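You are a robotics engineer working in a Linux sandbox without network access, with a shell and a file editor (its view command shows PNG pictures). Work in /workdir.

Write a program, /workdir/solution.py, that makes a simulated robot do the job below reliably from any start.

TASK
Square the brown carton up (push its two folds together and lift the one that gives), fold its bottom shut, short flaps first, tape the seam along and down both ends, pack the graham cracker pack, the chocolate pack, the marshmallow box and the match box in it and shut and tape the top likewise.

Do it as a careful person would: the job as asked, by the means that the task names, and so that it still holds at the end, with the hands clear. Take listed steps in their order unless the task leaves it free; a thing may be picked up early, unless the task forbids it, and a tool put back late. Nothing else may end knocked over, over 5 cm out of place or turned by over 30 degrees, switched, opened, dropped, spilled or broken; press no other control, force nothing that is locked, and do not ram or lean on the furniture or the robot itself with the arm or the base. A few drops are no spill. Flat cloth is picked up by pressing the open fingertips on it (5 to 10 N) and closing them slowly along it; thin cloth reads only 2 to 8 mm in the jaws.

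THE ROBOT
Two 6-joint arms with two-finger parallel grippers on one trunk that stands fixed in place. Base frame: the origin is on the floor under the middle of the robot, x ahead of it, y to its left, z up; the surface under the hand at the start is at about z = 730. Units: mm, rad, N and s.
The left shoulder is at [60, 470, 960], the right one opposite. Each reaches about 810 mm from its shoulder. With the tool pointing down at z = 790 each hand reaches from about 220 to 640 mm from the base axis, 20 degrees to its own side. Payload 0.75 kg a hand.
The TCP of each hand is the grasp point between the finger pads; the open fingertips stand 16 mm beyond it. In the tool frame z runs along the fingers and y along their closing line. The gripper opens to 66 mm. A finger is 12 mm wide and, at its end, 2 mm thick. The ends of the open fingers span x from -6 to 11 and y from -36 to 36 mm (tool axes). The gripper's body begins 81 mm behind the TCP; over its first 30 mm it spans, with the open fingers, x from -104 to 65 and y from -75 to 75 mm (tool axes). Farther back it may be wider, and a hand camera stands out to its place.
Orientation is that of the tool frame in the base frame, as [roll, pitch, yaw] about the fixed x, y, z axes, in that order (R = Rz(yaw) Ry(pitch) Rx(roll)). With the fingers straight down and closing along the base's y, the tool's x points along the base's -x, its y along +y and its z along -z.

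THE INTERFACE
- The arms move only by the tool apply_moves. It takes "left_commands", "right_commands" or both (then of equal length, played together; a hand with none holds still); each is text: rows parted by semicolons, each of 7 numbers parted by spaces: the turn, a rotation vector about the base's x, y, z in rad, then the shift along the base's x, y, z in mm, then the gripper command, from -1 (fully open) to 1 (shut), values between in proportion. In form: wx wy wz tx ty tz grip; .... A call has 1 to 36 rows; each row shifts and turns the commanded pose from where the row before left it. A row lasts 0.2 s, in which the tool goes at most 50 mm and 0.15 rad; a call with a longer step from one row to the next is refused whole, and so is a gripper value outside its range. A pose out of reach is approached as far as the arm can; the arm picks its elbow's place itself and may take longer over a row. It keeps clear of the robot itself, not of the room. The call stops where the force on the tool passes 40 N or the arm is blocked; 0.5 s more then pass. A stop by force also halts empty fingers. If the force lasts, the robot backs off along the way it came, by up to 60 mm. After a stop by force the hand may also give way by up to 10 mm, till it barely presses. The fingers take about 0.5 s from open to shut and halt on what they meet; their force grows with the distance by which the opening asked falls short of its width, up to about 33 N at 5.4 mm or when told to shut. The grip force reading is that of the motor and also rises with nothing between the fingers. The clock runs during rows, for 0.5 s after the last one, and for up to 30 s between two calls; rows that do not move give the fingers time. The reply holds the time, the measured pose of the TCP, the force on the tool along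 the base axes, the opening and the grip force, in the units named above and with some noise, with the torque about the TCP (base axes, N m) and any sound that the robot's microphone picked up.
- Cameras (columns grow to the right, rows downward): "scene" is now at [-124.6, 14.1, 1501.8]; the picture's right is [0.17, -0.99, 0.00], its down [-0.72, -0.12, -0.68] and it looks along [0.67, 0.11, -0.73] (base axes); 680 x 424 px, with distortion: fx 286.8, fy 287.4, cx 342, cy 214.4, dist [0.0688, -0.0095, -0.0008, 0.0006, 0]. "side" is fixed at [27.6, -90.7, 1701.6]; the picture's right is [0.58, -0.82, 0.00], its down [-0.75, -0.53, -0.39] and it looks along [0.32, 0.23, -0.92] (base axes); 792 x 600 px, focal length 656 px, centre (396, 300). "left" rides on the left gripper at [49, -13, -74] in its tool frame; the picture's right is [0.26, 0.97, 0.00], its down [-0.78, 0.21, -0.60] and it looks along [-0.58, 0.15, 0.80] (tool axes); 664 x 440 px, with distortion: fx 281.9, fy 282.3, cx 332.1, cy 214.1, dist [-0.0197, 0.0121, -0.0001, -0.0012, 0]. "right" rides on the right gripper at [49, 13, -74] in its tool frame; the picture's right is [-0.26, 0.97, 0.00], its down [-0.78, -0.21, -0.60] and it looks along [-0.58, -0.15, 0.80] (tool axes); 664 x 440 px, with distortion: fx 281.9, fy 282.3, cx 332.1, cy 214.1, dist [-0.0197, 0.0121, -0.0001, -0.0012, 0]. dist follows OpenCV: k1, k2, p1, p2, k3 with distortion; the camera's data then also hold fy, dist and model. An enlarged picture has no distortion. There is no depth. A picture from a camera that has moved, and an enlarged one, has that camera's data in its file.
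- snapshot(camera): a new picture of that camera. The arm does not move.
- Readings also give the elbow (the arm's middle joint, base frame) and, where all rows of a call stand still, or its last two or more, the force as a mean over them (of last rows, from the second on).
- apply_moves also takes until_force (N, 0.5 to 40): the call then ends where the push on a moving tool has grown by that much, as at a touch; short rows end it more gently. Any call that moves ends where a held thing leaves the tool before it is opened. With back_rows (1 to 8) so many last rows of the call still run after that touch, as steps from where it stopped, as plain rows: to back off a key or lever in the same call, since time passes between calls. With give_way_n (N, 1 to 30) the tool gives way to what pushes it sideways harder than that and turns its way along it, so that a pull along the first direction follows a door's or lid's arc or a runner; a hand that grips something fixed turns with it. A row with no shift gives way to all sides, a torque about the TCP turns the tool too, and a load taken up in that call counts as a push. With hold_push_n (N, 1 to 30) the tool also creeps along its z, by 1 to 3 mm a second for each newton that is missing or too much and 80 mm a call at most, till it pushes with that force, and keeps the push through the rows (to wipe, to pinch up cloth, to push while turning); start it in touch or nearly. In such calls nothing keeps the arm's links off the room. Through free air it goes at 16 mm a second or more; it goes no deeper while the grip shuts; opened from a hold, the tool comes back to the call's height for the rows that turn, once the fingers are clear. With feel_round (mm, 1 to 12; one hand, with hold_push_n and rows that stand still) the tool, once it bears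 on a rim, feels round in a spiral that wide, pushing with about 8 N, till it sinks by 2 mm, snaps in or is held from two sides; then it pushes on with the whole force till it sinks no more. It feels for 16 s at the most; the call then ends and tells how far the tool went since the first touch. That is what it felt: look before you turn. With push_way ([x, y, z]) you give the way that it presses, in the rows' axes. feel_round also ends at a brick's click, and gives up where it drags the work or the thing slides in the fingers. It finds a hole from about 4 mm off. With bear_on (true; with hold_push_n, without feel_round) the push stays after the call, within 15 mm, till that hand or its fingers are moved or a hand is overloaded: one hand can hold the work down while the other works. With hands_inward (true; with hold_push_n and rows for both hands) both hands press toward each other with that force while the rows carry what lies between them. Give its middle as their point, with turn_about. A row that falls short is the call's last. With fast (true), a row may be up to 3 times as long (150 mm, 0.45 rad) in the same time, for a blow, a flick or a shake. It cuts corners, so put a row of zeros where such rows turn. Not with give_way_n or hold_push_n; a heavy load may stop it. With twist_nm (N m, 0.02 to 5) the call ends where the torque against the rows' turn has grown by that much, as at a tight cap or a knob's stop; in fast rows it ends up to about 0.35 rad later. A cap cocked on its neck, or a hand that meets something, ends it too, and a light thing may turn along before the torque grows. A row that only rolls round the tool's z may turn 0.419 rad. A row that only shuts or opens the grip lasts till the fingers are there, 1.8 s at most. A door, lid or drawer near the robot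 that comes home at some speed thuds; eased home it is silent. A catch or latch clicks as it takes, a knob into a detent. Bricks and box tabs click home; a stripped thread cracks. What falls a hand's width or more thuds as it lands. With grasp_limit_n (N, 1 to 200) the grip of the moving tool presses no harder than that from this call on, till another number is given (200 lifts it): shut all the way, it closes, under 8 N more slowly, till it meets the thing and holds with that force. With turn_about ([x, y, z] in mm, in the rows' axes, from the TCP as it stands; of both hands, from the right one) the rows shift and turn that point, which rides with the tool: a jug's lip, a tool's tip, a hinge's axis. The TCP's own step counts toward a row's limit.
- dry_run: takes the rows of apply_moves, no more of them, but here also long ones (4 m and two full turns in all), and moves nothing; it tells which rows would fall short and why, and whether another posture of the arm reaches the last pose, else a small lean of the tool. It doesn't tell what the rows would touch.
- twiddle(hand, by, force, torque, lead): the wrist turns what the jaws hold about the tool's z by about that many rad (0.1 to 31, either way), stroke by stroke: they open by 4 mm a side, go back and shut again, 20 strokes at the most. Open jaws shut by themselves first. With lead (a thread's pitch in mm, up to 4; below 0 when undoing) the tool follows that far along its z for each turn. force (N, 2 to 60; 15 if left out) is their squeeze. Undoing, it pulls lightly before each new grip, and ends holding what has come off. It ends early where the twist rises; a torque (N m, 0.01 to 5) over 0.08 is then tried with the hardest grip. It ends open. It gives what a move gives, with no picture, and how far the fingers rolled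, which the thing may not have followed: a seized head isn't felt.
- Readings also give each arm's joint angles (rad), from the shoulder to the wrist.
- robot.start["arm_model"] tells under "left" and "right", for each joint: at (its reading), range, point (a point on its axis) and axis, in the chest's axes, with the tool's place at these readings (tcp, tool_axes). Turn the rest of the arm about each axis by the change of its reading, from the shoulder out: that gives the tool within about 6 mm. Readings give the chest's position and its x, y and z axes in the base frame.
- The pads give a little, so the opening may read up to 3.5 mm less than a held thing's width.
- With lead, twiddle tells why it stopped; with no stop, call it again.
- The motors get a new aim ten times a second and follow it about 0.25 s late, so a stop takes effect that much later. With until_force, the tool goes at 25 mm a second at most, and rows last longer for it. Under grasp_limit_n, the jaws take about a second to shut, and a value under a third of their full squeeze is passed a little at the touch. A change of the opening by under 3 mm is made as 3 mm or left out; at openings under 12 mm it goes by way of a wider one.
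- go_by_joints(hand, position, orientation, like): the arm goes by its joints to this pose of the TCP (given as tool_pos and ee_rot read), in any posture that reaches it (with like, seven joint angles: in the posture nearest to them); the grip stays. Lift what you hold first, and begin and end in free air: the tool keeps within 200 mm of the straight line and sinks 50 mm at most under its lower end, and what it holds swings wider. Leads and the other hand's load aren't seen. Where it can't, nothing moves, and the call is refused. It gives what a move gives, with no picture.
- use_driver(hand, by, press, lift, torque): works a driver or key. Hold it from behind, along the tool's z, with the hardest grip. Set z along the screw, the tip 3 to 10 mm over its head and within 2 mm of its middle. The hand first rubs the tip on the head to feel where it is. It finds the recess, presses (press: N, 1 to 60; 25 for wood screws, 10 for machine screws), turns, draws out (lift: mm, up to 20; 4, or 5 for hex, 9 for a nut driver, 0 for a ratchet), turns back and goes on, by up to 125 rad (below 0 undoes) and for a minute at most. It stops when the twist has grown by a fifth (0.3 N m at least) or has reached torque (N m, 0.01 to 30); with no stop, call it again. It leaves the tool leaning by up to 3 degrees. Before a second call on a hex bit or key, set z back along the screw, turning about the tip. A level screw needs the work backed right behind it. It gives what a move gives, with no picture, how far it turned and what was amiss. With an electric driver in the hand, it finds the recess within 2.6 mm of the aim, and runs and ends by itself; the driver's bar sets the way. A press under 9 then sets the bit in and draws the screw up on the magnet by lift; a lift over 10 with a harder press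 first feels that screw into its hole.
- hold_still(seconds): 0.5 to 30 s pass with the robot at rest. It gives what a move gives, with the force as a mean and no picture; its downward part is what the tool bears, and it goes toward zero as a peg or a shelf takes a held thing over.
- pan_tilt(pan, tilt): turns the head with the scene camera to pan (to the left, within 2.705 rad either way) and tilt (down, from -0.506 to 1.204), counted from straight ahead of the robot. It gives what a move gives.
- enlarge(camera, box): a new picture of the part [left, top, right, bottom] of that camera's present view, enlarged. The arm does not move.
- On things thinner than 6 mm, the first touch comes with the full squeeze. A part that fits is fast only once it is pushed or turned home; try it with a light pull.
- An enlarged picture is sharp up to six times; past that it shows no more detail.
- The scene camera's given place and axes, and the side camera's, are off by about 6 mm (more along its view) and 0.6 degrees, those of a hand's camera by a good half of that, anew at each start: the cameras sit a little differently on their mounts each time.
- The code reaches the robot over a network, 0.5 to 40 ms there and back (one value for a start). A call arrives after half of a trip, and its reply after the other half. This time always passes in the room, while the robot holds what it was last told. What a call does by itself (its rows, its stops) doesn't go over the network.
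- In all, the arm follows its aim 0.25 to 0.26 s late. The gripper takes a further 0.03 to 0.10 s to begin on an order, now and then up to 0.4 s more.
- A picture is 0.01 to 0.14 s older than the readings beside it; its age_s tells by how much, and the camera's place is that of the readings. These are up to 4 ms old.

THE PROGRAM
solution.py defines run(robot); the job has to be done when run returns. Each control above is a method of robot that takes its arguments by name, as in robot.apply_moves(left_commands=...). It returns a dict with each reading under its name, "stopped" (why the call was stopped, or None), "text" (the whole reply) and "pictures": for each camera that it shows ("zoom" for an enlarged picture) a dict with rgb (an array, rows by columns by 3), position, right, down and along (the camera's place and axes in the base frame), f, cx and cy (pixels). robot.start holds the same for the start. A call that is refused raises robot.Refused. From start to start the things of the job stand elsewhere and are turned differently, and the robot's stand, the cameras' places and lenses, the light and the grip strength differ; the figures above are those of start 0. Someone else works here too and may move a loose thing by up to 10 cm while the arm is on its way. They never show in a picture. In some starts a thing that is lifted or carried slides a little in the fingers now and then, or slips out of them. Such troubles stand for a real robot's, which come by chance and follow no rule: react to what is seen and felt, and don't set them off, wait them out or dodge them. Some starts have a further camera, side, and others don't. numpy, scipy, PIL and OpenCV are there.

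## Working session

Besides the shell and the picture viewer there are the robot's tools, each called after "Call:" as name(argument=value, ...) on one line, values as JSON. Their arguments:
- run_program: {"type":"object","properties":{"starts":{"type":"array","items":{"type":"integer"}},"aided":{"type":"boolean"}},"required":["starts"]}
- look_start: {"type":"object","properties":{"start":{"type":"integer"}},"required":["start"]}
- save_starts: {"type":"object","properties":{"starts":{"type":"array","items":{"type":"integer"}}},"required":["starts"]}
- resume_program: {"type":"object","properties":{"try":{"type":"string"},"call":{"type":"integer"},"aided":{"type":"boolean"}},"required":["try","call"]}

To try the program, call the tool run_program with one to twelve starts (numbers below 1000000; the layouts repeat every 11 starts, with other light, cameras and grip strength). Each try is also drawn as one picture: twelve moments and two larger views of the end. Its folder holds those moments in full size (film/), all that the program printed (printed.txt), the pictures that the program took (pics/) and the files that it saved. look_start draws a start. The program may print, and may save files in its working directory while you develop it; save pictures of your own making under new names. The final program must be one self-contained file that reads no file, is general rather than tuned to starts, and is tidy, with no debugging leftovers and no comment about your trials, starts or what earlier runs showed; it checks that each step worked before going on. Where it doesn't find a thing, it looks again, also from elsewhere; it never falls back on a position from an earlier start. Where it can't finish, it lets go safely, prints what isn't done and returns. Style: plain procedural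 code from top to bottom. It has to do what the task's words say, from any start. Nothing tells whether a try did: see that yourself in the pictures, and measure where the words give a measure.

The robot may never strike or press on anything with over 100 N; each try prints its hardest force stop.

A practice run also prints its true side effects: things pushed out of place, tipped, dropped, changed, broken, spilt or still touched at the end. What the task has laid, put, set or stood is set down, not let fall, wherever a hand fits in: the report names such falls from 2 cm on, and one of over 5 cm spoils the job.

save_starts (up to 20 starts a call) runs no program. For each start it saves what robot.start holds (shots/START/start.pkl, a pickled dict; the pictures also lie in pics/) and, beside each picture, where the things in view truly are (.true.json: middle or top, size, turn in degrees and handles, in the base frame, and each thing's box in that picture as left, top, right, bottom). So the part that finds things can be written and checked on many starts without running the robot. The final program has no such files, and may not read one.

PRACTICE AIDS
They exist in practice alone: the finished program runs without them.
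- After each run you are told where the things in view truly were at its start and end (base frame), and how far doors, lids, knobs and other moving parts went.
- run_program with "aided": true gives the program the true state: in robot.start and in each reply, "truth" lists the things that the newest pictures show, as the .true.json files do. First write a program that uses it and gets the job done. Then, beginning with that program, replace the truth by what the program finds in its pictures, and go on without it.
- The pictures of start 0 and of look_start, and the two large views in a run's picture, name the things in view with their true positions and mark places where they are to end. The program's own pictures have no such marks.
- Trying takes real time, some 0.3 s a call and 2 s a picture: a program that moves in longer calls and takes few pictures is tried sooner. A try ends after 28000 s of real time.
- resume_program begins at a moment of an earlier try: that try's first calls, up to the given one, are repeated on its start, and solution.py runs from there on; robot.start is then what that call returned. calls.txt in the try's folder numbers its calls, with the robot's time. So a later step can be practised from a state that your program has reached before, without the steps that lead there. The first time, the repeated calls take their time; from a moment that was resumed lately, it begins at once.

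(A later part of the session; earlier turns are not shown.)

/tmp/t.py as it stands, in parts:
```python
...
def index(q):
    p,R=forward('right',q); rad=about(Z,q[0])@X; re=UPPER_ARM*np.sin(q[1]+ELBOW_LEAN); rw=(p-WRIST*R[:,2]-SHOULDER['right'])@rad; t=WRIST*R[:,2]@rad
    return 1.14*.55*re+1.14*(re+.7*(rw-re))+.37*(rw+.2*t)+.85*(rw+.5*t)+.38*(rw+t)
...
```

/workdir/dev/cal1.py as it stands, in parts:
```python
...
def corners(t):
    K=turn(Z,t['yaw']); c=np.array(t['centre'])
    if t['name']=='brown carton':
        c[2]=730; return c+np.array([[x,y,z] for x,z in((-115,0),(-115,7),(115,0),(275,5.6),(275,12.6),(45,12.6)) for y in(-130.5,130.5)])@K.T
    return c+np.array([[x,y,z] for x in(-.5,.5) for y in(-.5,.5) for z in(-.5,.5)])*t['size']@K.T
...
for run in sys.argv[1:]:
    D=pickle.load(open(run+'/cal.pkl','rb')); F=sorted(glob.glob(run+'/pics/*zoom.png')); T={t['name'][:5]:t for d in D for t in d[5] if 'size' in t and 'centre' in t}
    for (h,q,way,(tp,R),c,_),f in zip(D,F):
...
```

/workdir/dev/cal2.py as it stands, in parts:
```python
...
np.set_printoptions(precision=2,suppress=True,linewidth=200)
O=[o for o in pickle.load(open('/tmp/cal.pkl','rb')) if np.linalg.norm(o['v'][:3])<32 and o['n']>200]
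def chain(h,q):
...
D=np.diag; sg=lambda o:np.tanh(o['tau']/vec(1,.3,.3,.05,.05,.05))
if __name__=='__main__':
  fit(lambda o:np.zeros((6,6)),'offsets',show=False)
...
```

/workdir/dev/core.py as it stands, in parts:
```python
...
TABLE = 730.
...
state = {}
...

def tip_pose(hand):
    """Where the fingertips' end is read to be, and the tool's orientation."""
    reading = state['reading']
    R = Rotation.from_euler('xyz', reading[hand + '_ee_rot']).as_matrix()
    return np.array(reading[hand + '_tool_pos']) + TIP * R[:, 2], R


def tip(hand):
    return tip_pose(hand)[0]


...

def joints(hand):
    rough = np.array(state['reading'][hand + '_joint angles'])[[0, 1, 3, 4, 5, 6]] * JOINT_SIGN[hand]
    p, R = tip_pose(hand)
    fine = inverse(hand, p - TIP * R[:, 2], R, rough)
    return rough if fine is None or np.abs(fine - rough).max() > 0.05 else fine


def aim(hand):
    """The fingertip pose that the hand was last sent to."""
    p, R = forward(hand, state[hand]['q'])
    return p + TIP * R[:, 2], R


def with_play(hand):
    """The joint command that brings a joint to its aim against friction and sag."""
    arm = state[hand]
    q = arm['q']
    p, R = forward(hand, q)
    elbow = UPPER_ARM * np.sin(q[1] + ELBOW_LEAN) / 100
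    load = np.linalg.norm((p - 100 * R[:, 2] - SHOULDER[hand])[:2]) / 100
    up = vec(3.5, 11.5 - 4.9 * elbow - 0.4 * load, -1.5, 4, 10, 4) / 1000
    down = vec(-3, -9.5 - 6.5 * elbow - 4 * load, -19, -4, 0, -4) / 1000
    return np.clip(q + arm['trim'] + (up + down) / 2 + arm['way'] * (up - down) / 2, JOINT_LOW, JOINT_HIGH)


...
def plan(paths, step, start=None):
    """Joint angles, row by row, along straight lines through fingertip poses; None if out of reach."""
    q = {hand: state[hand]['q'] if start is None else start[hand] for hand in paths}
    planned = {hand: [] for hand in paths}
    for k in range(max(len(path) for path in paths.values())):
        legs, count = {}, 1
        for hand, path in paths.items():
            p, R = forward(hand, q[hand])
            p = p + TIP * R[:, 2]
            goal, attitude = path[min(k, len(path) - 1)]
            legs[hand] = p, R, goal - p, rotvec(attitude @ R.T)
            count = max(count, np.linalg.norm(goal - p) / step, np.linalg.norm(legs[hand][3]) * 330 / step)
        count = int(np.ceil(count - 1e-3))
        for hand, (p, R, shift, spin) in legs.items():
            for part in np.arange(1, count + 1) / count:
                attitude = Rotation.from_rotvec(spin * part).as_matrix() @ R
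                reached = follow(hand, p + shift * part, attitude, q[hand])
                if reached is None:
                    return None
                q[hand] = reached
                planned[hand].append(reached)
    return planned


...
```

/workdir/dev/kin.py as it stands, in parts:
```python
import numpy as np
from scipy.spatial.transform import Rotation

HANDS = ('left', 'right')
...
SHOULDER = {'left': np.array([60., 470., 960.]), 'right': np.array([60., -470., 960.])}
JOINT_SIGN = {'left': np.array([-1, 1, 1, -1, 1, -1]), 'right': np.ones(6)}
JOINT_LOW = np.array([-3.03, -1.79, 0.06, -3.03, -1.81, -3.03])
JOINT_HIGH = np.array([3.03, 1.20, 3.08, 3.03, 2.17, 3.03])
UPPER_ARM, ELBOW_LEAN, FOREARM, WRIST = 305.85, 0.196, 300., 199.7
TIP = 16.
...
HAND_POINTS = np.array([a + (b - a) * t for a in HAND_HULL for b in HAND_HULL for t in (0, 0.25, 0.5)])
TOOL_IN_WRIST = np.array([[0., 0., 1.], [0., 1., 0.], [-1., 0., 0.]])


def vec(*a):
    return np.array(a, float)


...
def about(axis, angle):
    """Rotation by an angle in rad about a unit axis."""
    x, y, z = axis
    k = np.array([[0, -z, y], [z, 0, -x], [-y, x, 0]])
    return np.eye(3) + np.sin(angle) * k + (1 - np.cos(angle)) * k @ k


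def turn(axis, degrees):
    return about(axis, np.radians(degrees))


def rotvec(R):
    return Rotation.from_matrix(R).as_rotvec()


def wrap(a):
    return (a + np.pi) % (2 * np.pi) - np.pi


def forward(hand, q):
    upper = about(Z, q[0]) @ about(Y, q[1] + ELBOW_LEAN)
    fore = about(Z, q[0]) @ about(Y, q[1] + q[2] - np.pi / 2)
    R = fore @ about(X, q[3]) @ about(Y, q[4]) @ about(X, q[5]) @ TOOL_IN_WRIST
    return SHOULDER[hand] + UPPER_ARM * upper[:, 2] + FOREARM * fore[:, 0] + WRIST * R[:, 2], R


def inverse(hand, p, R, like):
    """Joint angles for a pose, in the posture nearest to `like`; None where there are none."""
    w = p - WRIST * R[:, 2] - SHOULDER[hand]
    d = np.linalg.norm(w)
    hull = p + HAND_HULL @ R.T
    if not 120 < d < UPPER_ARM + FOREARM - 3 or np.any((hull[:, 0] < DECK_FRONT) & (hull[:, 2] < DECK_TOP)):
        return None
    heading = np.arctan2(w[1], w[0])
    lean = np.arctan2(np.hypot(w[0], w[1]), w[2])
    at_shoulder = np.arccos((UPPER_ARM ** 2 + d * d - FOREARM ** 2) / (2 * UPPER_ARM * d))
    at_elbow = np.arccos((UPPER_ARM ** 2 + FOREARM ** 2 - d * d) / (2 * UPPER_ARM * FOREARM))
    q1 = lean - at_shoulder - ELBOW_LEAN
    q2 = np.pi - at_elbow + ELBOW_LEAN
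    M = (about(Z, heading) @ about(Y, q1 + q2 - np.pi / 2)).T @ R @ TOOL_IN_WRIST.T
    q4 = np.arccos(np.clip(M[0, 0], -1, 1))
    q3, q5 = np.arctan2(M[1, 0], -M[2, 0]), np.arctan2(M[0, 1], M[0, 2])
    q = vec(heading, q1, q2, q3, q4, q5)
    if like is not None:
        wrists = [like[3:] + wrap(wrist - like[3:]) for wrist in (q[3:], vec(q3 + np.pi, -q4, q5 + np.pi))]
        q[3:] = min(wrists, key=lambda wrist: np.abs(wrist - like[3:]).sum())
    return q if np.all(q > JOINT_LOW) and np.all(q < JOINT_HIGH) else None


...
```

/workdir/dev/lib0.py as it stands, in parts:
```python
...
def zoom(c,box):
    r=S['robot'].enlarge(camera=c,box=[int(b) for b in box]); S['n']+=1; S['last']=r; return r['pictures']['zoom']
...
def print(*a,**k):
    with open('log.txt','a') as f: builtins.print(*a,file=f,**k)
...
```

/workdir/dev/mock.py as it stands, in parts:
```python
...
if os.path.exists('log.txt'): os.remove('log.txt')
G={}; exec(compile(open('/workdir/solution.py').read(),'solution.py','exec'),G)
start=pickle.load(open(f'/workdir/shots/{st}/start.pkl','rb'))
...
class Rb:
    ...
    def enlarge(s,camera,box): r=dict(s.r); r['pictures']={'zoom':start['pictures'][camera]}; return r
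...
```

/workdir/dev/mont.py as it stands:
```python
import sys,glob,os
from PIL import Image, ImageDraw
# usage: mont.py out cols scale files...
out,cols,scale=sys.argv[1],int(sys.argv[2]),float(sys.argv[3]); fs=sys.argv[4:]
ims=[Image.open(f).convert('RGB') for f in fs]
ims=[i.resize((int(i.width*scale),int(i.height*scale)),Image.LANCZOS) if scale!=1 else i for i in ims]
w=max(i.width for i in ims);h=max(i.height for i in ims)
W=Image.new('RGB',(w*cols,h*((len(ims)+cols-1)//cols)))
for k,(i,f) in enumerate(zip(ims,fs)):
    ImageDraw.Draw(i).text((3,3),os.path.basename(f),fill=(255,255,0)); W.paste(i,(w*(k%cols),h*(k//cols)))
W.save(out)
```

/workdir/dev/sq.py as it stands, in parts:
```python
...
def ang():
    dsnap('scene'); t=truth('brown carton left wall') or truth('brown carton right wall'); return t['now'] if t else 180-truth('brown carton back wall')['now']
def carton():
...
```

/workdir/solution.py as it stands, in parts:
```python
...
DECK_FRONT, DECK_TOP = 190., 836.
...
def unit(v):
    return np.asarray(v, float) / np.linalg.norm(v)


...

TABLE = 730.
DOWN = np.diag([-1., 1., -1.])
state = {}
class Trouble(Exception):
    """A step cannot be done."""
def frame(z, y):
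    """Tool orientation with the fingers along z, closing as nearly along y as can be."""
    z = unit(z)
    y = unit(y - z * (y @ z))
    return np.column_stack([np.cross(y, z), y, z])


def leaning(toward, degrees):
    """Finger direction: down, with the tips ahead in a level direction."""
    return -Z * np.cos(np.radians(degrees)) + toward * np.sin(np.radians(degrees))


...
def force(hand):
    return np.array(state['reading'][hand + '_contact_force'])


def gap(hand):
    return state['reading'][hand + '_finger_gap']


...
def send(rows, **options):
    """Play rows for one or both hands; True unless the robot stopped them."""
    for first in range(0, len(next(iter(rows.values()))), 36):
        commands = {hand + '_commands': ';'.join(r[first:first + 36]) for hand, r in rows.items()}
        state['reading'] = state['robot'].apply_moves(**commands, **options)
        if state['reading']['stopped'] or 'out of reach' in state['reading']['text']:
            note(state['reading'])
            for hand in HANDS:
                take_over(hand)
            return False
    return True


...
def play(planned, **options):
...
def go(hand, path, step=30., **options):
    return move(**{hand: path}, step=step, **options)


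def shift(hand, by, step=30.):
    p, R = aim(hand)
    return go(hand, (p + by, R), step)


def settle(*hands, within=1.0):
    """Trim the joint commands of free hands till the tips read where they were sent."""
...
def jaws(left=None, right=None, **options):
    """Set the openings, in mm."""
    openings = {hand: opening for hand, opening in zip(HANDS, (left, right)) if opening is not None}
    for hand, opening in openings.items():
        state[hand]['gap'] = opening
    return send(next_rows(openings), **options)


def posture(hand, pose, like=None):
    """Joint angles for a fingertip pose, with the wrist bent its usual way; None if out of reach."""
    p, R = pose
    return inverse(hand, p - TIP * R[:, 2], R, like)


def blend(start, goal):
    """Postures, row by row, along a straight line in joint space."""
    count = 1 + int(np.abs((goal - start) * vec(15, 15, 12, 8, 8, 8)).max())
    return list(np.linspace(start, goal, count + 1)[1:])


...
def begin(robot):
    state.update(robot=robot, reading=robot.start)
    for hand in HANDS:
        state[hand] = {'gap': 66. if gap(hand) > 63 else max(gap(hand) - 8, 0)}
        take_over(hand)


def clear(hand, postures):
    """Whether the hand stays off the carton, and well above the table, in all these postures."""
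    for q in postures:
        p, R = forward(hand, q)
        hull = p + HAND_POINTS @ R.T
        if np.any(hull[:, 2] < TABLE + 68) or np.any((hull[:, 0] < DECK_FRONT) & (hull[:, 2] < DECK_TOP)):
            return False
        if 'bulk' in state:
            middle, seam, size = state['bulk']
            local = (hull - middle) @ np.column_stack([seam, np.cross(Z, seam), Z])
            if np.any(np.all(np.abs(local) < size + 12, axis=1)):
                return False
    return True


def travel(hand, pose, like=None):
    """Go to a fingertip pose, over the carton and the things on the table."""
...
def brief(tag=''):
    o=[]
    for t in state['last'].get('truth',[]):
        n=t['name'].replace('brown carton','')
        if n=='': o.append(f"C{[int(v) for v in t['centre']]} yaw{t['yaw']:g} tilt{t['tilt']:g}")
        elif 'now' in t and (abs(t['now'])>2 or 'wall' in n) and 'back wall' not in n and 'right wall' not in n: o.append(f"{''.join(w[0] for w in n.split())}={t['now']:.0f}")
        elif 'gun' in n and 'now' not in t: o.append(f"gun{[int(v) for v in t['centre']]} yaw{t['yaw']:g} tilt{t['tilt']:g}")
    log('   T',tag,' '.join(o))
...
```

```bash
cd /workdir
mkdir -p src; cp dev/kin.py src/1kin.py; cp dev/core.py src/2core.py
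python3 - <<'E'
import re
p='/workdir/src/1kin.py'; s=open(p).read()
s=s.replace("import numpy as np\nfrom scipy.spatial.transform import Rotation\n","import cv2\nimport numpy as np\nfrom scipy.optimize import least_squares\nfrom scipy.spatial.transform import Rotation\n")
s=s.replace("TOOL_IN_WRIST = np.array([[0., 0., 1.], [0., 1., 0.], [-1., 0., 0.]])\n","TOOL_IN_WRIST = np.array([[0., 0., 1.], [0., 1., 0.], [-1., 0., 0.]])\n\njoint_offset = {hand: np.zeros(6) for hand in HANDS}\n")
s=s.replace("    return q if np.all(q > JOINT_LOW) and np.all(q < JOINT_HIGH) else None","    motors = q - joint_offset[hand]\n    return q if np.all(motors > JOINT_LOW) and np.all(motors < JOINT_HIGH) else None")
s=s.replace('''def rotvec(R):
    return Rotation.from_matrix(R).as_rotvec()
''','''def rotvec(R):
    return Rotation.from_matrix(R).as_rotvec()


def rotation(v):
    return cv2.Rodrigues(np.asarray(v, float))[0]
''')
open(p,'w').write(s)
p='/workdir/src/2core.py'; s=open(p).read()
a=s.index('def tip_pose'); b=s.index('def tip(hand)')
s=s[:a]+'''def read_pose(hand):
    """The TCP's pose as the motors tell it."""
    reading = state['reading']
    return np.array(reading[hand + '_tool_pos']), Rotation.from_euler('xyz', reading[hand + '_ee_rot']).as_matrix()


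def read_joints(hand):
    rough = np.array(state['reading'][hand + '_joint angles'])[[0, 1, 3, 4, 5, 6]] * JOINT_SIGN[hand]
    fine = inverse(hand, *read_pose(hand), rough)
    return rough if fine is None or np.abs(fine - rough).max() > 0.01 else fine


def joints(hand):
    return read_joints(hand) + joint_offset[hand]


def tip_pose(hand):
    """Where the fingertips' end is, and the tool's orientation."""
    p, R = forward(hand, joints(hand))
    return p + TIP * R[:, 2], R


'''+s[b:]
a=s.index('def joints(hand):\n    rough'); b=s.index('def aim(hand)')
s=s[:a]+s[b:]
s=s.replace("    return np.clip(q + arm['trim'] + (up + down) / 2 + arm['way'] * (up - down) / 2, JOINT_LOW, JOINT_HIGH)","    command = q - joint_offset[hand] + arm['trim'] + (up + down) / 2 + arm['way'] * (up - down) / 2\n    return np.clip(command, JOINT_LOW, JOINT_HIGH)")
s=s.replace("    p, R = tip_pose(hand)\n    p = p - TIP * R[:, 2] + 3 * Z\n","    p, R = read_pose(hand)\n    p = p + 3 * Z\n")
s=s.replace("Rotation.from_rotvec(spin * part).as_matrix()","rotation(spin * part)")
open(p,'w').write(s)
E
cat > src/3see.py <<'E'


# ---------------------------------------------------------------- seeing

# hue from, hue to (degrees, counted on past 360), saturation from, saturation to, least brightness
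COLOURS = {'card': (18, 48, 0.25, 0.64, 0.18), 'table': (56, 175, 0.08, 0.36, 0.14), 'paper': (0, 360, 0, 0.2, 0.5),
           'green': (70, 135, 0.40, 1, 0.12), 'purple': (250, 322, 0.25, 1, 0.12), 'pink': (322, 368, 0.18, 0.56, 0.35),
           'yellow': (35, 58, 0.62, 1, 0.3), 'red': (350, 374, 0.58, 1, 0.15), 'roll': (15, 36, 0.68, 1, 0.15)}
CORNERS = np.array([[x, y, z] for x in (-0.5, 0.5) for y in (-0.5, 0.5) for z in (-0.5, 0.5)])
MOUNT_SPREAD = {'left': vec(2.5, 2.5, 5, 0.005, 0.005, 0.005), 'right': vec(2.5, 2.5, 5, 0.005, 0.005, 0.005),
                'scene': vec(4, 4, 8, 0.008, 0.008, 0.008)}
OFFSET_SPREAD = np.radians([0.7, 0.5, 0.5, 2.5, 2, 2.5])

mount_error = {camera: np.zeros(6) for camera in MOUNT_SPREAD}


def as_view(camera, picture):
    """A picture without distortion, with what is needed to place its camera."""
    view = dict(picture, camera=camera, place=np.array(picture['position']),
                axes=np.column_stack([picture['right'], picture['down'], picture['along']]))
    view['hsv'] = cv2.cvtColor(cv2.GaussianBlur(picture['rgb'].astype(np.float32) / 255, (0, 0), 0.8), cv2.COLOR_RGB2HSV)
    if camera in HANDS:
        p, R = read_pose(camera)
        view.update(joints=read_joints(camera), place=R.T @ (view['place'] - p), axes=R.T @ view['axes'])
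    return view


def eye(view):
    """The calibrated place and axes of the camera that took a view."""
    camera = view['camera']
    error = mount_error[camera]
    place, axes = view['place'] + view['axes'] @ error[:3], view['axes'] @ rotation(error[3:])
    if camera in HANDS:
        p, R = forward(camera, view['joints'] + joint_offset[camera])
        return p + R @ place, R @ axes
    return place, axes


def project(view, points):
    place, axes = eye(view)
    local = (points - place) @ axes
    return local[..., :2] / np.maximum(local[..., 2:], 15) * view['f'] + vec(view['cx'], view['cy'])


def hand_view(hand):
    state['reading'] = reply = state['robot'].enlarge(camera=hand, box=state['full'][hand])
    return as_view(hand, reply['pictures']['zoom'])


def scene_view(point, width):
    """An enlarged picture from the head, about `width` mm across at a point."""
    whole = state['scene']
    rows, columns = whole['rgb'].shape[:2]
    half = min(width * whole['f'] / np.linalg.norm(point - whole['place']), columns) / 2 * vec(1, rows / columns)
    middle = np.clip(project(whole, point), half, vec(columns, rows) - half)
    state['reading'] = reply = state['robot'].enlarge(camera='scene', box=[int(v) for v in np.r_[middle - half, middle + half]])
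    return as_view('scene', reply['pictures']['zoom'])


def mask(view, *colours):
    hue, saturation, brightness = cv2.split(view['hsv'])
    found = np.zeros(hue.shape, bool)
    for colour in colours:
        first, last, pale, strong, dark = COLOURS[colour]
        found |= ((hue - first) % 360 <= last - first) & (saturation >= pale) & (saturation <= strong) & (brightness >= dark)
    return found.astype(np.uint8)


def rim(view, colour, beyond=('table',), most=250):
    """Pixels where a colour borders on others, each with its outward direction."""
    square = lambda side: np.ones((side, side), np.uint8)
    inside = cv2.morphologyEx(mask(view, colour), cv2.MORPH_OPEN, square(4), anchor=(-1, -1))
    inside = cv2.dilate(inside, square(3)) & mask(view, colour)
    outside = cv2.morphologyEx(mask(view, *beyond), cv2.MORPH_OPEN, square(5))
    rows, columns = np.nonzero(inside & ~cv2.erode(inside, square(3)) & cv2.dilate(outside, square(7)))
    keep = slice(None, None, 1 + len(rows) // most)
    rows, columns = rows[keep], columns[keep]
    soft = cv2.GaussianBlur(inside.astype(np.float32), (0, 0), 2)
    outward = -np.column_stack([cv2.Sobel(soft, -1, *order)[rows, columns] for order in ((1, 0), (0, 1))])
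    outward /= np.linalg.norm(outward, axis=1, keepdims=True) + 1e-9
    return np.column_stack([columns, rows]) + 0.5 + 0.6 * outward, outward


def off_outline(view, parts, pixels):
    """How far pixels lie outside the outline of convex parts, and which way that outline faces there."""
    distance, facing = np.full(len(pixels), np.inf), np.zeros((len(pixels), 2))
    for flat in project(view, np.asarray(parts)):
        corners = flat[cv2.convexHull(flat.astype(np.float32), returnPoints=False)[:, 0]]
        sides = np.roll(corners, -1, axis=0) - corners
        normals = sides[:, ::-1] * vec(1, -1) / (np.linalg.norm(sides, axis=1, keepdims=True) + 1e-9)
        beyond = pixels @ normals.T - (corners * normals).sum(axis=1)
        nearer = beyond.max(axis=1) < distance
        distance[nearer], facing[nearer] = beyond.max(axis=1)[nearer], normals[beyond.argmax(axis=1)[nearer]]
    return distance, facing


def fit_outlines(rims, shapes, guess, spread, gates=(40, 15, 5, 2.5)):
    """Fit numbers to rims (view, shape's name, pixels, outward); shapes(numbers) gives the parts under each name.

    Returns the numbers, their uncertainty and how many pixels agree."""
    guess, spread = np.asarray(guess, float), np.asarray(spread, float)
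    scaled = np.zeros(len(guess))
    for gate in gates:
        parts, kept = shapes(guess + spread * scaled), []
        for view, name, pixels, outward in rims:
            distance, facing = off_outline(view, parts[name], pixels)
            kept.append((view, name, pixels[(np.abs(distance) < gate) & ((facing * outward).sum(axis=1) > 0.7)]))

        def misses(numbers):
            parts = shapes(guess + spread * numbers)
            distance = np.concatenate([off_outline(view, parts[name], pixels)[0] for view, name, pixels in kept])
            return np.r_[np.sign(distance) * np.sqrt(np.log1p((5 * distance / gate) ** 2)) * gate / 15, numbers]

        solved = least_squares(misses, scaled, diff_step=None, max_nfev=12, ftol=1e-3, method='trf')
        scaled = solved.x
    doubt = spread * np.sqrt(np.diag(np.linalg.inv(solved.jac.T @ solved.jac)))
    shapes(guess + spread * scaled)
    return guess + spread * scaled, doubt, sum(len(pixels) for _, _, pixels in kept)


def placed(parts, pose):
    """Parts given about a point on the table, put at a pose (x, y, yaw in degrees)."""
    return np.asarray(parts) @ turn(Z, pose[2]).T + vec(pose[0], pose[1], TABLE)


FLAT = [[[x, y, z] for x, z in ((-195, 0), (-195, 7), (35, 0), (195, 5.6), (195, 12.6), (-35, 12.6)) for y in (-130.5, 130.5)]]


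def calibrate(views, flat):
    """Find the joints' offsets and the cameras' mounts from views of the flat carton; returns its pose."""
    def shapes(numbers):
        for k, hand in enumerate(HANDS):
            joint_offset[hand] = numbers[3 + 6 * k:9 + 6 * k]
        for k, camera in enumerate(MOUNT_SPREAD):
            mount_error[camera] = numbers[15 + 6 * k:21 + 6 * k]
        return {'flat': placed(FLAT, numbers)}

    rims = [(view, 'flat', *rim(view, 'card', most=150)) for view in views]
    spread = np.r_[15, 15, 2, OFFSET_SPREAD, OFFSET_SPREAD, np.concatenate(list(MOUNT_SPREAD.values()))]
    return fit_outlines(rims, shapes, np.r_[flat, np.zeros(30)], spread, gates=(60, 30, 12, 5, 2.5))
E
cat > dev/cal3.py <<'E'
import sys,glob,pickle,time
for f in ('1kin','2core','3see'): exec(open(f'/workdir/src/{f}.py').read())
from PIL import Image
np.set_printoptions(precision=2,suppress=True,linewidth=200)
def load(run):
    D=pickle.load(open(run+'/cal.pkl','rb')); F=sorted(glob.glob(run+'/pics/*zoom.png')); V=[]
    for (h,q,way,(tp,R),c,T),f in zip(D,F):
        state['reading']={h+'_tool_pos':tp-16*R[:,2],h+'_ee_rot':Rotation.from_matrix(R).as_euler('xyz'),h+'_joint angles':np.insert(q*JOINT_SIGN[h],2,0)}
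        V.append(as_view(h,dict(c,rgb=np.array(Image.open(f).convert('RGB')))))
    t=[t for d in D for t in d[5] if t['name']=='brown carton'][0]; c=vec(*t['centre'])+80*turn(Z,t['yaw'])@X
    return V,vec(c[0],c[1],t['yaw'])
def tips(x,V):
    return np.array([(lambda p,R:p+16*R[:,2])(*forward(v['camera'],v['joints']+x[3+6*HANDS.index(v['camera']):][:6])) for v in V])
if __name__=='__main__':
  for s in (0,5,8):
    V,flat=load(f'runs/081_start{s}'); t=time.time(); x,d,n=calibrate(V,flat+[6,-5,1]); print(s,'flat',x[:3]-flat,n,round(time.time()-t,1))
    print(np.degrees(x[3:15]),'\n',np.degrees(d[3:15]),'\n',x[15:18],np.degrees(x[18:21]),x[21:24],np.degrees(x[24:27]))
    e=[]
    for v in V:
        px,o=rim(v,'card'); dd,fc=off_outline(v,placed(FLAT,x),px); ok=(np.abs(dd)<8)&((fc*o).sum(1)>.7); e.append((dd[ok].mean(),dd[ok].std()))
    print('mean,std px',np.mean(e,0),np.percentile(np.array(e)[:,1],[50,90]))
    for k in range(3):
        y,d,n=calibrate(V[k::3],flat+[6,-5,1]); E=np.linalg.norm(tips(y,V)-tips(x,V),axis=1); print('  sub',y[:3]-flat,'tip diff',E.mean().round(1),E.max().round(1))
E
time python3 -W ignore dev/cal3.py
```

```text
0 flat [4.74 2.62 0.72] 6373 7.5
[-0.25  0.55 -0.29  3.1   0.4  -3.29  0.77 -0.06 -0.43  0.01 -1.46  0.44] 
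 [0.07 0.08 0.08 0.04 0.04 0.3  0.06 0.09 0.09 0.04 0.04 0.31] 
 [-0.85  0.47  5.35] [-0.04 -0.07 -0.09] [-1.5  -4.22  4.4 ] [-0.13 -0.1  -0.05]
mean,std px [0.27 1.55] [1.51 2.11]
  sub [3.07 2.18 0.19] tip diff 1.5 2.2
  sub [6.32 2.95 1.05] tip diff 1.4 2.8
  sub [3.05 1.87 0.32] tip diff 1.1 1.9
5 flat [-6.27 -4.47 -0.36] 6442 7.3
[-1.23  0.21 -0.04  1.87  0.1   1.01  0.3   0.23  0.11 -3.42  2.67 -0.26] 
 [0.06 0.08 0.08 0.04 0.04 0.3  0.06 0.07 0.08 0.04 0.03 0.3 ] 
 [-1.47 -2.   -3.47] [ 0.07 -0.05  0.  ] [0.23 4.18 6.07] [-0.11  0.12  0.08]
mean,std px [0.26 1.41] [1.35 2.11]
  sub [-5.81 -3.84 -0.51] tip diff 0.9 1.5
  sub [-5.05 -2.29 -0.25] tip diff 1.7 3.3
  sub [-5.35 -5.   -0.45] tip diff 1.2 2.0
8 flat [-1.34  0.43  0.2 ] 5017 8.8
[-0.24  0.14 -0.29  0.26  0.7  -2.87  0.77  0.48 -0.65 -2.17  1.14 -0.63] 
 [0.07 0.09 0.1  0.05 0.05 0.3  0.08 0.1  0.1  0.04 0.04 0.3 ] 
 [ 0.52 -1.56  3.44] [0.17 0.28 0.16] [3.03 0.73 2.14] [-0.25  0.28  0.16]
mean,std px [-0.46  1.67] [1.52 2.57]
  sub [0.88 0.46 0.39] tip diff 1.9 3.8
  sub [ 0.39 -1.73  0.49] tip diff 2.0 4.8
  sub [-2.32  0.88 -0.  ] tip diff 1.2 2.9
real	0m52.677s
user	1m16.233s
sys	0m0.794s
```

```bash
cd /workdir; cat > dev/cal4.py <<'E'
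exec(open('dev/cal3.py').read().split("if __name__")[0])
def chain(h,q):
    S=SHOULDER[h]; up=about(Z,q[0])@about(Y,q[1]+ELBOW_LEAN); fo=about(Z,q[0])@about(Y,q[1]+q[2]-np.pi/2); E=S+UPPER_ARM*up[:,2]; W=E+FOREARM*fo[:,0]
    r3=fo@about(X,q[3]); r4=r3@about(Y,q[4]); p,R=forward(h,q)
    J=[(S,Z),(S,up[:,1]),(E,up[:,1]),(W,fo[:,0]),(W,r3[:,1]),(W,r4[:,0])]
    def tq(m,P,n): return np.array([a@np.cross(P-c,-9.81*m*Z)/1000*(j<n) for j,(c,a) in enumerate(J)])
    return tq(1,(S+E)/2,2)+tq(1,(E+W)/2,3)+tq(1.1,p-115*R[:,2],6)+vec(0,0,0,0,0,1)*tq(1,W+10*R[:,0],6)
def slab(x0,x1,z0,z1,hw): return [[x,y,z+t] for x,z in((x0,z0),(x1,z1)) for y in(-hw,hw) for t in(0,3.5)]
def model(d): return [slab(-195-d[0],35,0,0,130.5+d[1]),slab(-35,195+d[0],9.1,9.1,130.5+d[1]),slab(-195-d[0],-35,3.5,9.1,126.5+d[1]),slab(35,195+d[0],0,5.6,126.5+d[1])]
for s in (0,5,8):
    V,flat=load(f'runs/081_start{s}'); D=pickle.load(open(f'runs/081_start{s}/cal.pkl','rb'))
    for v,d in zip(V,D): v['q0']=v['joints']; v['tau']=chain(v['camera'],v['q0']); v['way']=d[2]
    x0,_,_=calibrate(V,flat); rims=[(v,'flat',*rim(v,'card',most=80)) for v in V]
    for name,on in (('model',(0,0,0)),('lash',(1,0,0)),('all',(1,1,1))):
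        def shapes(n):
            for k,h in enumerate(HANDS): joint_offset[h]=n[3+6*k:9+6*k]; mount_error[h]=n[15+6*k:21+6*k]
            for v in V: v['joints']=v['q0']+np.radians(n[29:35]*np.tanh(v['tau']/vec(1,.3,.3,.05,.05,.02))+n[35:41]*v['tau']+n[41:47]*v['way'])
            return {'flat':placed(model(n[27:29]),n)}
        sp=np.r_[15,15,2,OFFSET_SPREAD,OFFSET_SPREAD,MOUNT_SPREAD['left'],MOUNT_SPREAD['left'],2,2,np.repeat(np.array(on)*.5+1e-6,6)]
        g=np.r_[x0[:27],np.zeros(20)]; x,d,n=fit_outlines(rims,shapes,g,sp,gates=(8,4)); e=[]
        for v,_,px,o in rims:
            dd,fc=off_outline(v,placed(model(x[27:29]),x),px); ok=(np.abs(dd)<8)&((fc*o).sum(1)>.7); e.append(np.median(np.abs(dd[ok])))
        print(s,name,'flat',x[:3]-flat,'size',x[27:29],'med px',np.percentile(e,[50,90]),'lash',x[29:35]); 
        if name=='all': print('    flex',x[35:41],'way',x[41:47])
    for v in V: v['joints']=v['q0']
E
time python3 -W ignore dev/cal4.py
```

```text
0 model flat [4.85 2.45 0.64] size [-0.33  1.4 ] med px [0.59 0.89] lash [ 0.  0. -0.  0.  0.  0.]
0 lash flat [4.73 2.6  0.65] size [-0.38  1.37] med px [0.58 0.89] lash [ 0.    0.11 -0.07  0.04  0.04  0.02]
0 all flat [5.15 2.66 0.66] size [-0.47  1.43] med px [0.55 0.78] lash [-0.    0.2  -0.12  0.01 -0.    0.02]
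    flex [ 0.   -0.01  0.    0.12  0.11  0.06] way [ 0.   -0.02 -0.01 -0.04 -0.02 -0.04]
5 model flat [-5.75 -4.97 -0.27] size [-0.38  2.  ] med px [0.52 0.8 ] lash [ 0. -0.  0. -0.  0. -0.]
5 lash flat [-5.61 -5.03 -0.27] size [-0.45  1.98] med px [0.52 0.81] lash [ 0.    0.08 -0.06  0.    0.02 -0.05]
5 all flat [-5.08 -5.17 -0.28] size [-0.25  2.11] med px [0.48 0.72] lash [ 0.    0.11 -0.07 -0.02  0.03 -0.05]
    flex [-0.   -0.01 -0.    0.03 -0.08  0.03] way [ 0.01 -0.   -0.   -0.04 -0.04 -0.04]
8 model flat [ 0.6  -1.38  0.47] size [-0.4   2.35] med px [0.63 1.03] lash [ 0. -0.  0.  0.  0. -0.]
8 lash flat [ 0.68 -1.49  0.44] size [-0.45  2.27] med px [0.58 0.92] lash [-0.    0.05 -0.1   0.05  0.06 -0.04]
8 all flat [ 1.49 -1.08  0.5 ] size [-0.2   2.49] med px [0.55 0.72] lash [ 0.    0.15 -0.15  0.    0.01 -0.01]
    flex [-0.   -0.02  0.01  0.22  0.12  0.02] way [ 0.01  0.01  0.02 -0.02 -0.03  0.01]
real	1m57.117s
user	2m13.664s
sys	0m0.460s
```

```bash
cd /workdir
python3 - <<'E'
import json,glob
for s in range(11):
    T={}
    for f in glob.glob(f'/workdir/shots/{s}/pics/*.true.json'):
        for t in json.load(open(f))['things']: T[t['name']]=t
    print(s,T['brown carton']['foot_top_z'],{k:v for k,v in T.get('leaflet',{}).items() if k!='box'},{k:v for k,v in T.get('red tape gun',{}).items() if k in('size','foot_top_z')})
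E
python3 dev/mont.py pics/m.png 3 0.8 runs/033_start10/pics/*zoom.png 2>/dev/null; ls runs/064_start10/pics | tail -8
```

```text
0 [730.0, 733.0] {'name': 'leaflet', 'centre': [728.0, -8.0, 863.0], 'size': [420.0, 193.0, 265.0], 'yaw': -90.0, 'tilt': 0, 'foot_top_z': [730.0, 995.0]} {'size': [307.0, 125.0, 58.0], 'foot_top_z': [730.0, 788.0]}
1 [730.0, 733.0] {} {'size': [307.0, 125.0, 58.0], 'foot_top_z': [730.0, 788.0]}
2 [730.0, 733.0] {} {}
3 [730.0, 733.0] {} {'size': [307.0, 125.0, 58.0], 'foot_top_z': [730.0, 788.0]}
4 [730.0, 733.0] {} {}
5 [730.0, 733.0] {} {}
6 [730.0, 733.0] {} {'size': [307.0, 125.0, 58.0], 'foot_top_z': [730.0, 788.0]}
7 [730.0, 733.0] {} {}
8 [730.0, 733.0] {} {}
9 [730.0, 733.0] {} {}
10 [730.0, 733.0] {} {}
369_zoom.json
369_zoom.png
371_zoom.json
371_zoom.png
378_zoom.json
378_zoom.png
383_zoom.json
383_zoom.png
```

```bash
cd /workdir; python3 - <<'E'
p='/workdir/src/3see.py'; s=open(p).read()
a=s.index('FLAT = '); b=s.index('def calibrate')
s=s[:a]+'''def slab(start, end, half):
    """A board that runs from one (x, z) to another, with its inner face there, `half` to either side in y."""
    along = unit(np.subtract(end, start))
    return [[x - along[1] * t, y, z + along[0] * t] for x, z in (start, end) for y in (-half, half) for t in (0, BOARD)]


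def lying(angle):
    """The tube on its side, about its left fold, with the short walls at an angle to the table."""
    left, low, rise = vec(0, BOARD), vec(LENGTH, BOARD), WIDTH * vec(np.cos(np.radians(angle)), np.sin(np.radians(angle)))
    return [slab(low, left, 132.5), slab(left, left + rise, 128.5), slab(left + rise, low + rise, 132.5), slab(low + rise, low, 128.5)]


def block(size, middle=None):
    return CORNERS * size + (size[2] / 2 * Z if middle is None else middle)


def blobs(view, colour, height, fill=9):
    """Patches of a colour on the table, the largest first, as (middle, long and short side, yaw of the long side)."""
    grid = np.stack(np.meshgrid(np.arange(150, 800, 2.), np.arange(-720, 520, 2.), [TABLE + height]), axis=-1)[:, :, 0]
    pixels = (project(view, grid) - 0.5).astype(np.float32)
    plan_view = cv2.remap(mask(view, colour), pixels[..., 0], pixels[..., 1], cv2.INTER_NEAREST)
    plan_view = cv2.morphologyEx(plan_view, cv2.MORPH_OPEN, np.ones((3, 3), np.uint8))
    plan_view = cv2.morphologyEx(plan_view, cv2.MORPH_CLOSE, np.ones((fill, fill), np.uint8))
    found = []
    for contour in sorted(cv2.findContours(plan_view, cv2.RETR_EXTERNAL, cv2.CHAIN_APPROX_SIMPLE)[0], key=cv2.contourArea)[::-1]:
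        middle, sides, yaw = cv2.minAreaRect(contour)
        found.append((grid[0, 0, :2] + 2 * vec(*middle), 2 * max(sides), 2 * min(sides), yaw + 90 * (sides[1] > sides[0])))
    return found


'''+s[b:]
s=s.replace("return {'flat': placed(FLAT, numbers)}","return {'flat': placed(lying(2), numbers)}")
s=s.replace("mount_error = {camera","LENGTH, WIDTH, HEIGHT, FLAP, BOARD = 230., 160., 100., 80., 3.5\n\nmount_error = {camera")
s=s.replace("gates=(60, 30, 12, 5, 2.5))\n","gates=(60, 30, 12, 5, 2.5))\n")
open(p,'w').write(s)
p='/workdir/src/2core.py'; s=open(p).read()
s=s.replace("""        if np.any(hull[:, 2] < TABLE + 68) or np.any((hull[:, 0] < DECK_FRONT) & (hull[:, 2] < DECK_TOP)):
            return False
""","""        if np.any(hull[:, 2] < TABLE + 68) or np.any((hull[:, 0] < DECK_FRONT) & (hull[:, 2] < DECK_TOP)):
            return False
        if np.any((hull[:, 0] > LEAFLET_FOOT + 0.7 * (hull[:, 2] - TABLE)) & (np.abs(hull[:, 1] + 90) < 300)):
            return False
""").replace("TABLE = 730.\n","TABLE, LEAFLET_FOOT = 730., 590.\n")
s=s.replace("""    state.update(robot=robot, reading=robot.start)
""","""    state.update(robot=robot, reading=robot.start, full={hand: [0, 0, *robot.start['pictures'][hand]['rgb'].shape[1::-1]] for hand in HANDS})
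""")
s=s.replace("            note(state['reading'])\n","            note('   STOP', state['reading']['stopped'] or 'out of reach')\n")
open(p,'w').write(s)
E
cat > src/4survey.py <<'E'


# ---------------------------------------------------------------- taking stock

PARKED = {'left': (vec(260, 520, 1050), DOWN), 'right': (vec(260, -520, 1050), DOWN)}
LENS = {'left': vec(49, -13, -74), 'right': vec(49, 13, -74)}
GAZE = {'left': vec(-0.40, 0.10, 0.91), 'right': vec(-0.40, -0.10, 0.91)}
SIDE = {'left': 1, 'right': -1}


def park(*hands):
    for hand in hands:
        if np.linalg.norm(aim(hand)[0] - PARKED[hand][0]) > 5:
            travel(hand, PARKED[hand])


def viewpoint(hand, place, target, roll):
    """The fingertip pose that puts a hand's camera at a place, with a target in the free part of its picture."""
    R = frame(target - place, Y) @ turn(Z, roll) @ frame(GAZE[hand], Y).T
    return place + R @ (TIP * Z - LENS[hand]), R


def find_flat():
    """The flat carton's pose: the middle of its left fold, and the yaw of the way to the right one."""
    view = scene_view(vec(400, -60, TABLE), 900)
    for middle, long, short, yaw in blobs(view, 'card', 8, fill=5):
        if 340 < long < 440 and 190 < short < 310:
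            yaw = yaw % 180 - 180
            guess = np.r_[middle - 195 * (turn(Z, yaw) @ X)[:2], yaw]
            pose, _, count = fit_outlines([(view, 'flat', *rim(view, 'card'))], lambda pose: {'flat': placed(lying(2), pose)},
                                          guess, (20, 20, 5))
            if count > 60:
                return pose, view
    raise Trouble('the flat carton is not in sight')


def survey():
    """Look at the flat carton from many postures, to learn where the hands and the cameras truly are."""
    jaws(66, 66)
    park(*HANDS)
    state['robot'].pan_tilt(pan=-0.04, tilt=0.9)
    state['scene'] = as_view('scene', state['robot'].snapshot(camera='scene')['pictures']['scene'])
    for _ in range(3):
        flat, overview = find_flat()
        middle, views = placed(195 * X, flat), [overview]
        for hand in HANDS:
            places = [vec(x, SIDE[hand] * y, z) for x, y, z in ((250, 0, 1020), (300, 170, 1040), (460, 120, 1060), (390, -40, 1080))]
            poses = [viewpoint(hand, place, middle, roll) for place in places for roll in range(0, 360, 45)]
            options = [q for q in (posture(hand, pose) for pose in poses) if q is not None and clear(hand, [q])]
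            chosen = options[:1]
            while len(chosen) < 10:
                chosen.append(max(options, key=lambda q: min(np.abs((q - c) * vec(2, 2, 2, 2, 2, 1)).sum() for c in chosen)))
            while chosen:
                chosen.sort(key=lambda q: -np.abs(q - state[hand]['q']).max())
                way = blend(state[hand]['q'], chosen.pop())
                if clear(hand, way) and play({hand: way}):
                    views.append(hand_view(hand))
            park(hand)
        if np.abs(find_flat()[0] - flat).max() < 2:
            break
    numbers, doubt, count = calibrate(views, flat)
    note('calibrated', len(views), count, 'flat', numbers[:3], 'offsets', np.degrees(numbers[3:15]), 'scene', numbers[27:30], np.degrees(numbers[30:]))
    for hand in HANDS:
        state[hand]['q'] = state[hand]['q'] + joint_offset[hand]
    if count < 40 * len(views):
        raise Trouble('the cameras do not agree about the carton')
E
cat > src/9dev.py <<'E'


# ---- dev only
import builtins, pickle, time, base64, traceback, zlib
np.set_printoptions(precision=1, suppress=True, linewidth=220)
TRUTH={}; CALLS=[0]; HEARD=[]
def note(*a):
    with open('log.txt','a') as f: builtins.print(*[round(float(x),1) if isinstance(x,(float,np.floating)) else x for x in a],file=f)
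class Counting:
    def __init__(s,r): s.r=r; s.start=r.start; s.Refused=r.Refused
    def __getattr__(s,n):
        def f(**k):
            CALLS[0]+=1; r=getattr(s.r,n)(**k)
            if r.get('pictures'): state['now']={t['name']:t for t in r.get('truth',[])}; TRUTH.update(state['now'])
            for l in r.get('text','').split('\n'):
                if l.startswith('heard'): HEARD.append(l[7:40])
            return r
        return f
def rep(tag='',*hands):
    note(tag,*[f"{h[0]} tip{tip(h)} err{tip(h)-aim(h)[0]} F{np.round(force(h))} gap{gap(h):.0f}" for h in hands or HANDS],*HEARD); HEARD.clear()
def qs(*hands): note('  q',*[np.round(joints(h),2).tolist() for h in hands or HANDS])
def brief(tag=''):
    o=[]
    for n,t in state.get('now',{}).items():
        n=n.replace('brown carton','')
        if n=='': o.append(f"C{[int(v) for v in t['centre']]} yaw{t['yaw']:g} tilt{t['tilt']:g}")
        elif 'now' in t and (abs(t['now'])>2 or 'wall' in n) and 'back wall' not in n and not ('right wall' in n and 'brown carton left wall' in state['now']): o.append(f"{''.join(w[0] for w in n.split())}={t['now']:.0f}")
    note('   T',tag,' '.join(o),*HEARD); HEARD.clear()
def tr(name):
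    t=next((t for n,t in TRUTH.items() if name in n and ('centre' in t or 'top' in t)),None); return t and (t.get('centre',t.get('top')),t.get('yaw'),t.get('tilt'))
def dlook(P=(400,-60,830),w=700,tag=''):
    v=scene_view(vec(*P),w); brief(tag); return v
def checkpoint(name):
    d={k:v for k,v in state.items() if k not in('robot','reading','scene','now')}
    if 'scene' in state: d['scene']=dict(state['scene'],hsv=None,rgb=np.zeros(state['scene']['rgb'].shape[:2],bool))
    pickle.dump((CALLS[0],d,joint_offset,mount_error,TRUTH),open(f'cp_{name}.pkl','wb'))
def run(robot):
    robot=Counting(robot); TRUTH.update({t['name']:t for t in robot.start.get('truth',[])})
    if RESUME:
        CALLS[0],d,jo,me,T=pickle.loads(zlib.decompress(base64.b64decode(RESUME))); state.update(d,robot=robot,reading=robot.start); joint_offset.update(jo); mount_error.update(me); TRUTH.update(T)
    else: begin(robot)
    try:
        for name in STEPS:
            t=time.time(); note('==',name,'call',CALLS[0],'t',state['reading']['t']); eval(name if '(' in name else name+'()'); checkpoint(name.split('(')[0]+''.join(c for c in name.partition('(')[2] if c.isalnum()))
        note('== end call',CALLS[0],'t',state['reading']['t'])
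    except Exception as e:
        note('FAILED',repr(e),' < '.join(f'{f.name}:{f.lineno}' for f in traceback.extract_tb(e.__traceback__)[:0:-1]))
        try: dlook(w=900,tag='failed')
        except Exception: pass
    if BYE: robot.pan_tilt(pan=2.6,tilt=-0.4)
E
cat > dev/build.py <<'E'
#!/usr/bin/env python3
# build.py [-r RUN CHECKPOINT] [-x extra.py] [-k] step step ...
import sys,glob,pickle,base64,zlib,py_compile,os
os.chdir('/workdir'); a=sys.argv[1:]; res='None'; extra=''; bye=True
while a and a[0][0]=='-':
    if a[0]=='-r':
        run=glob.glob(f'runs/{a[1]}*')[0]; b=open(f'{run}/cp_{a[2]}.pkl','rb').read(); res=repr(base64.b64encode(zlib.compress(b)).decode()); print('resume',run[5:],'call',pickle.loads(b)[0]); a=a[3:]
    elif a[0]=='-x': extra+=open(a[1]).read(); a=a[2:]
    elif a[0]=='-k': bye=False; a=a[1:]
if len(a)==1 and ':' in a[0]:
    allsteps=open('dev/steps.txt').read().split(); i,j=a[0].split(':'); a=allsteps[allsteps.index(i) if i else 0:allsteps.index(j)+1 if j else None]
open('solution.py','w').write(''.join(open(f).read() for f in sorted(glob.glob('src/*.py')))+extra+f'\nSTEPS={a!r}\nBYE={bye}\nRESUME={res}\n')
py_compile.compile('solution.py',doraise=True)
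E
chmod +x dev/build.py
cat > dev/x1.py <<'E'
def touches():
    flat,_=find_flat(); t=tr('brown carton'); note('flat',flat,'true',t and placed(-115*X,(*t[0][:2],t[1])),t)
    scene_view(vec(450,230,TABLE),600); scene_view(vec(470,-420,TABLE),520)
    g=vec(*tr('tape gun')[0])
    for d,roll in ((vec(-40,0,260),0),(vec(-130,60,220),0),(vec(0,120,220),180),(vec(0,-90,220),90)):
        for r in (0,45,-45,90,-90,180):
            pose=viewpoint('right',g+d,g,roll+r)
            if posture('right',pose) is not None: travel('right',pose); hand_view('right'); break
    park('right'); jaws(0,0)
    for h in HANDS:
        for off,lean,way in ((140,0,X),(60,25,X),(100,25,-SIDE[h]*Y),(100,45,-SIDE[h]*Y)):
            P=placed(vec(160+off-(110 if h=='left' else 0) if h=='left' else 200+off,0,0),flat); P[2]=742.6; P=placed(vec(170 if h=='left' else 300,0,12.6),flat)
            R=frame(leaning(way,lean),np.cross(Z,way)); R=R if R[2,0]<=0 else R@np.diag([-1,-1,1])
            if lean==0: R=DOWN
            low=5.5*abs(R[2,0])+2*abs(R[2,1])
            if posture(h,(P,R)) is None: continue
            travel(h,(P+80*Z,R)); go(h,(P+(low+8)*Z,R),step=15); settle(h); zz=[]
            for k in range(8): shift(h,-2*Z); zz.append(tip(h)[2]-low-P[2])
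            note(h,lean,np.array(zz)); shift(h,80*Z)
        park(h)
E
dev/build.py -x dev/x1.py survey touches
```

```text
(no output)
```

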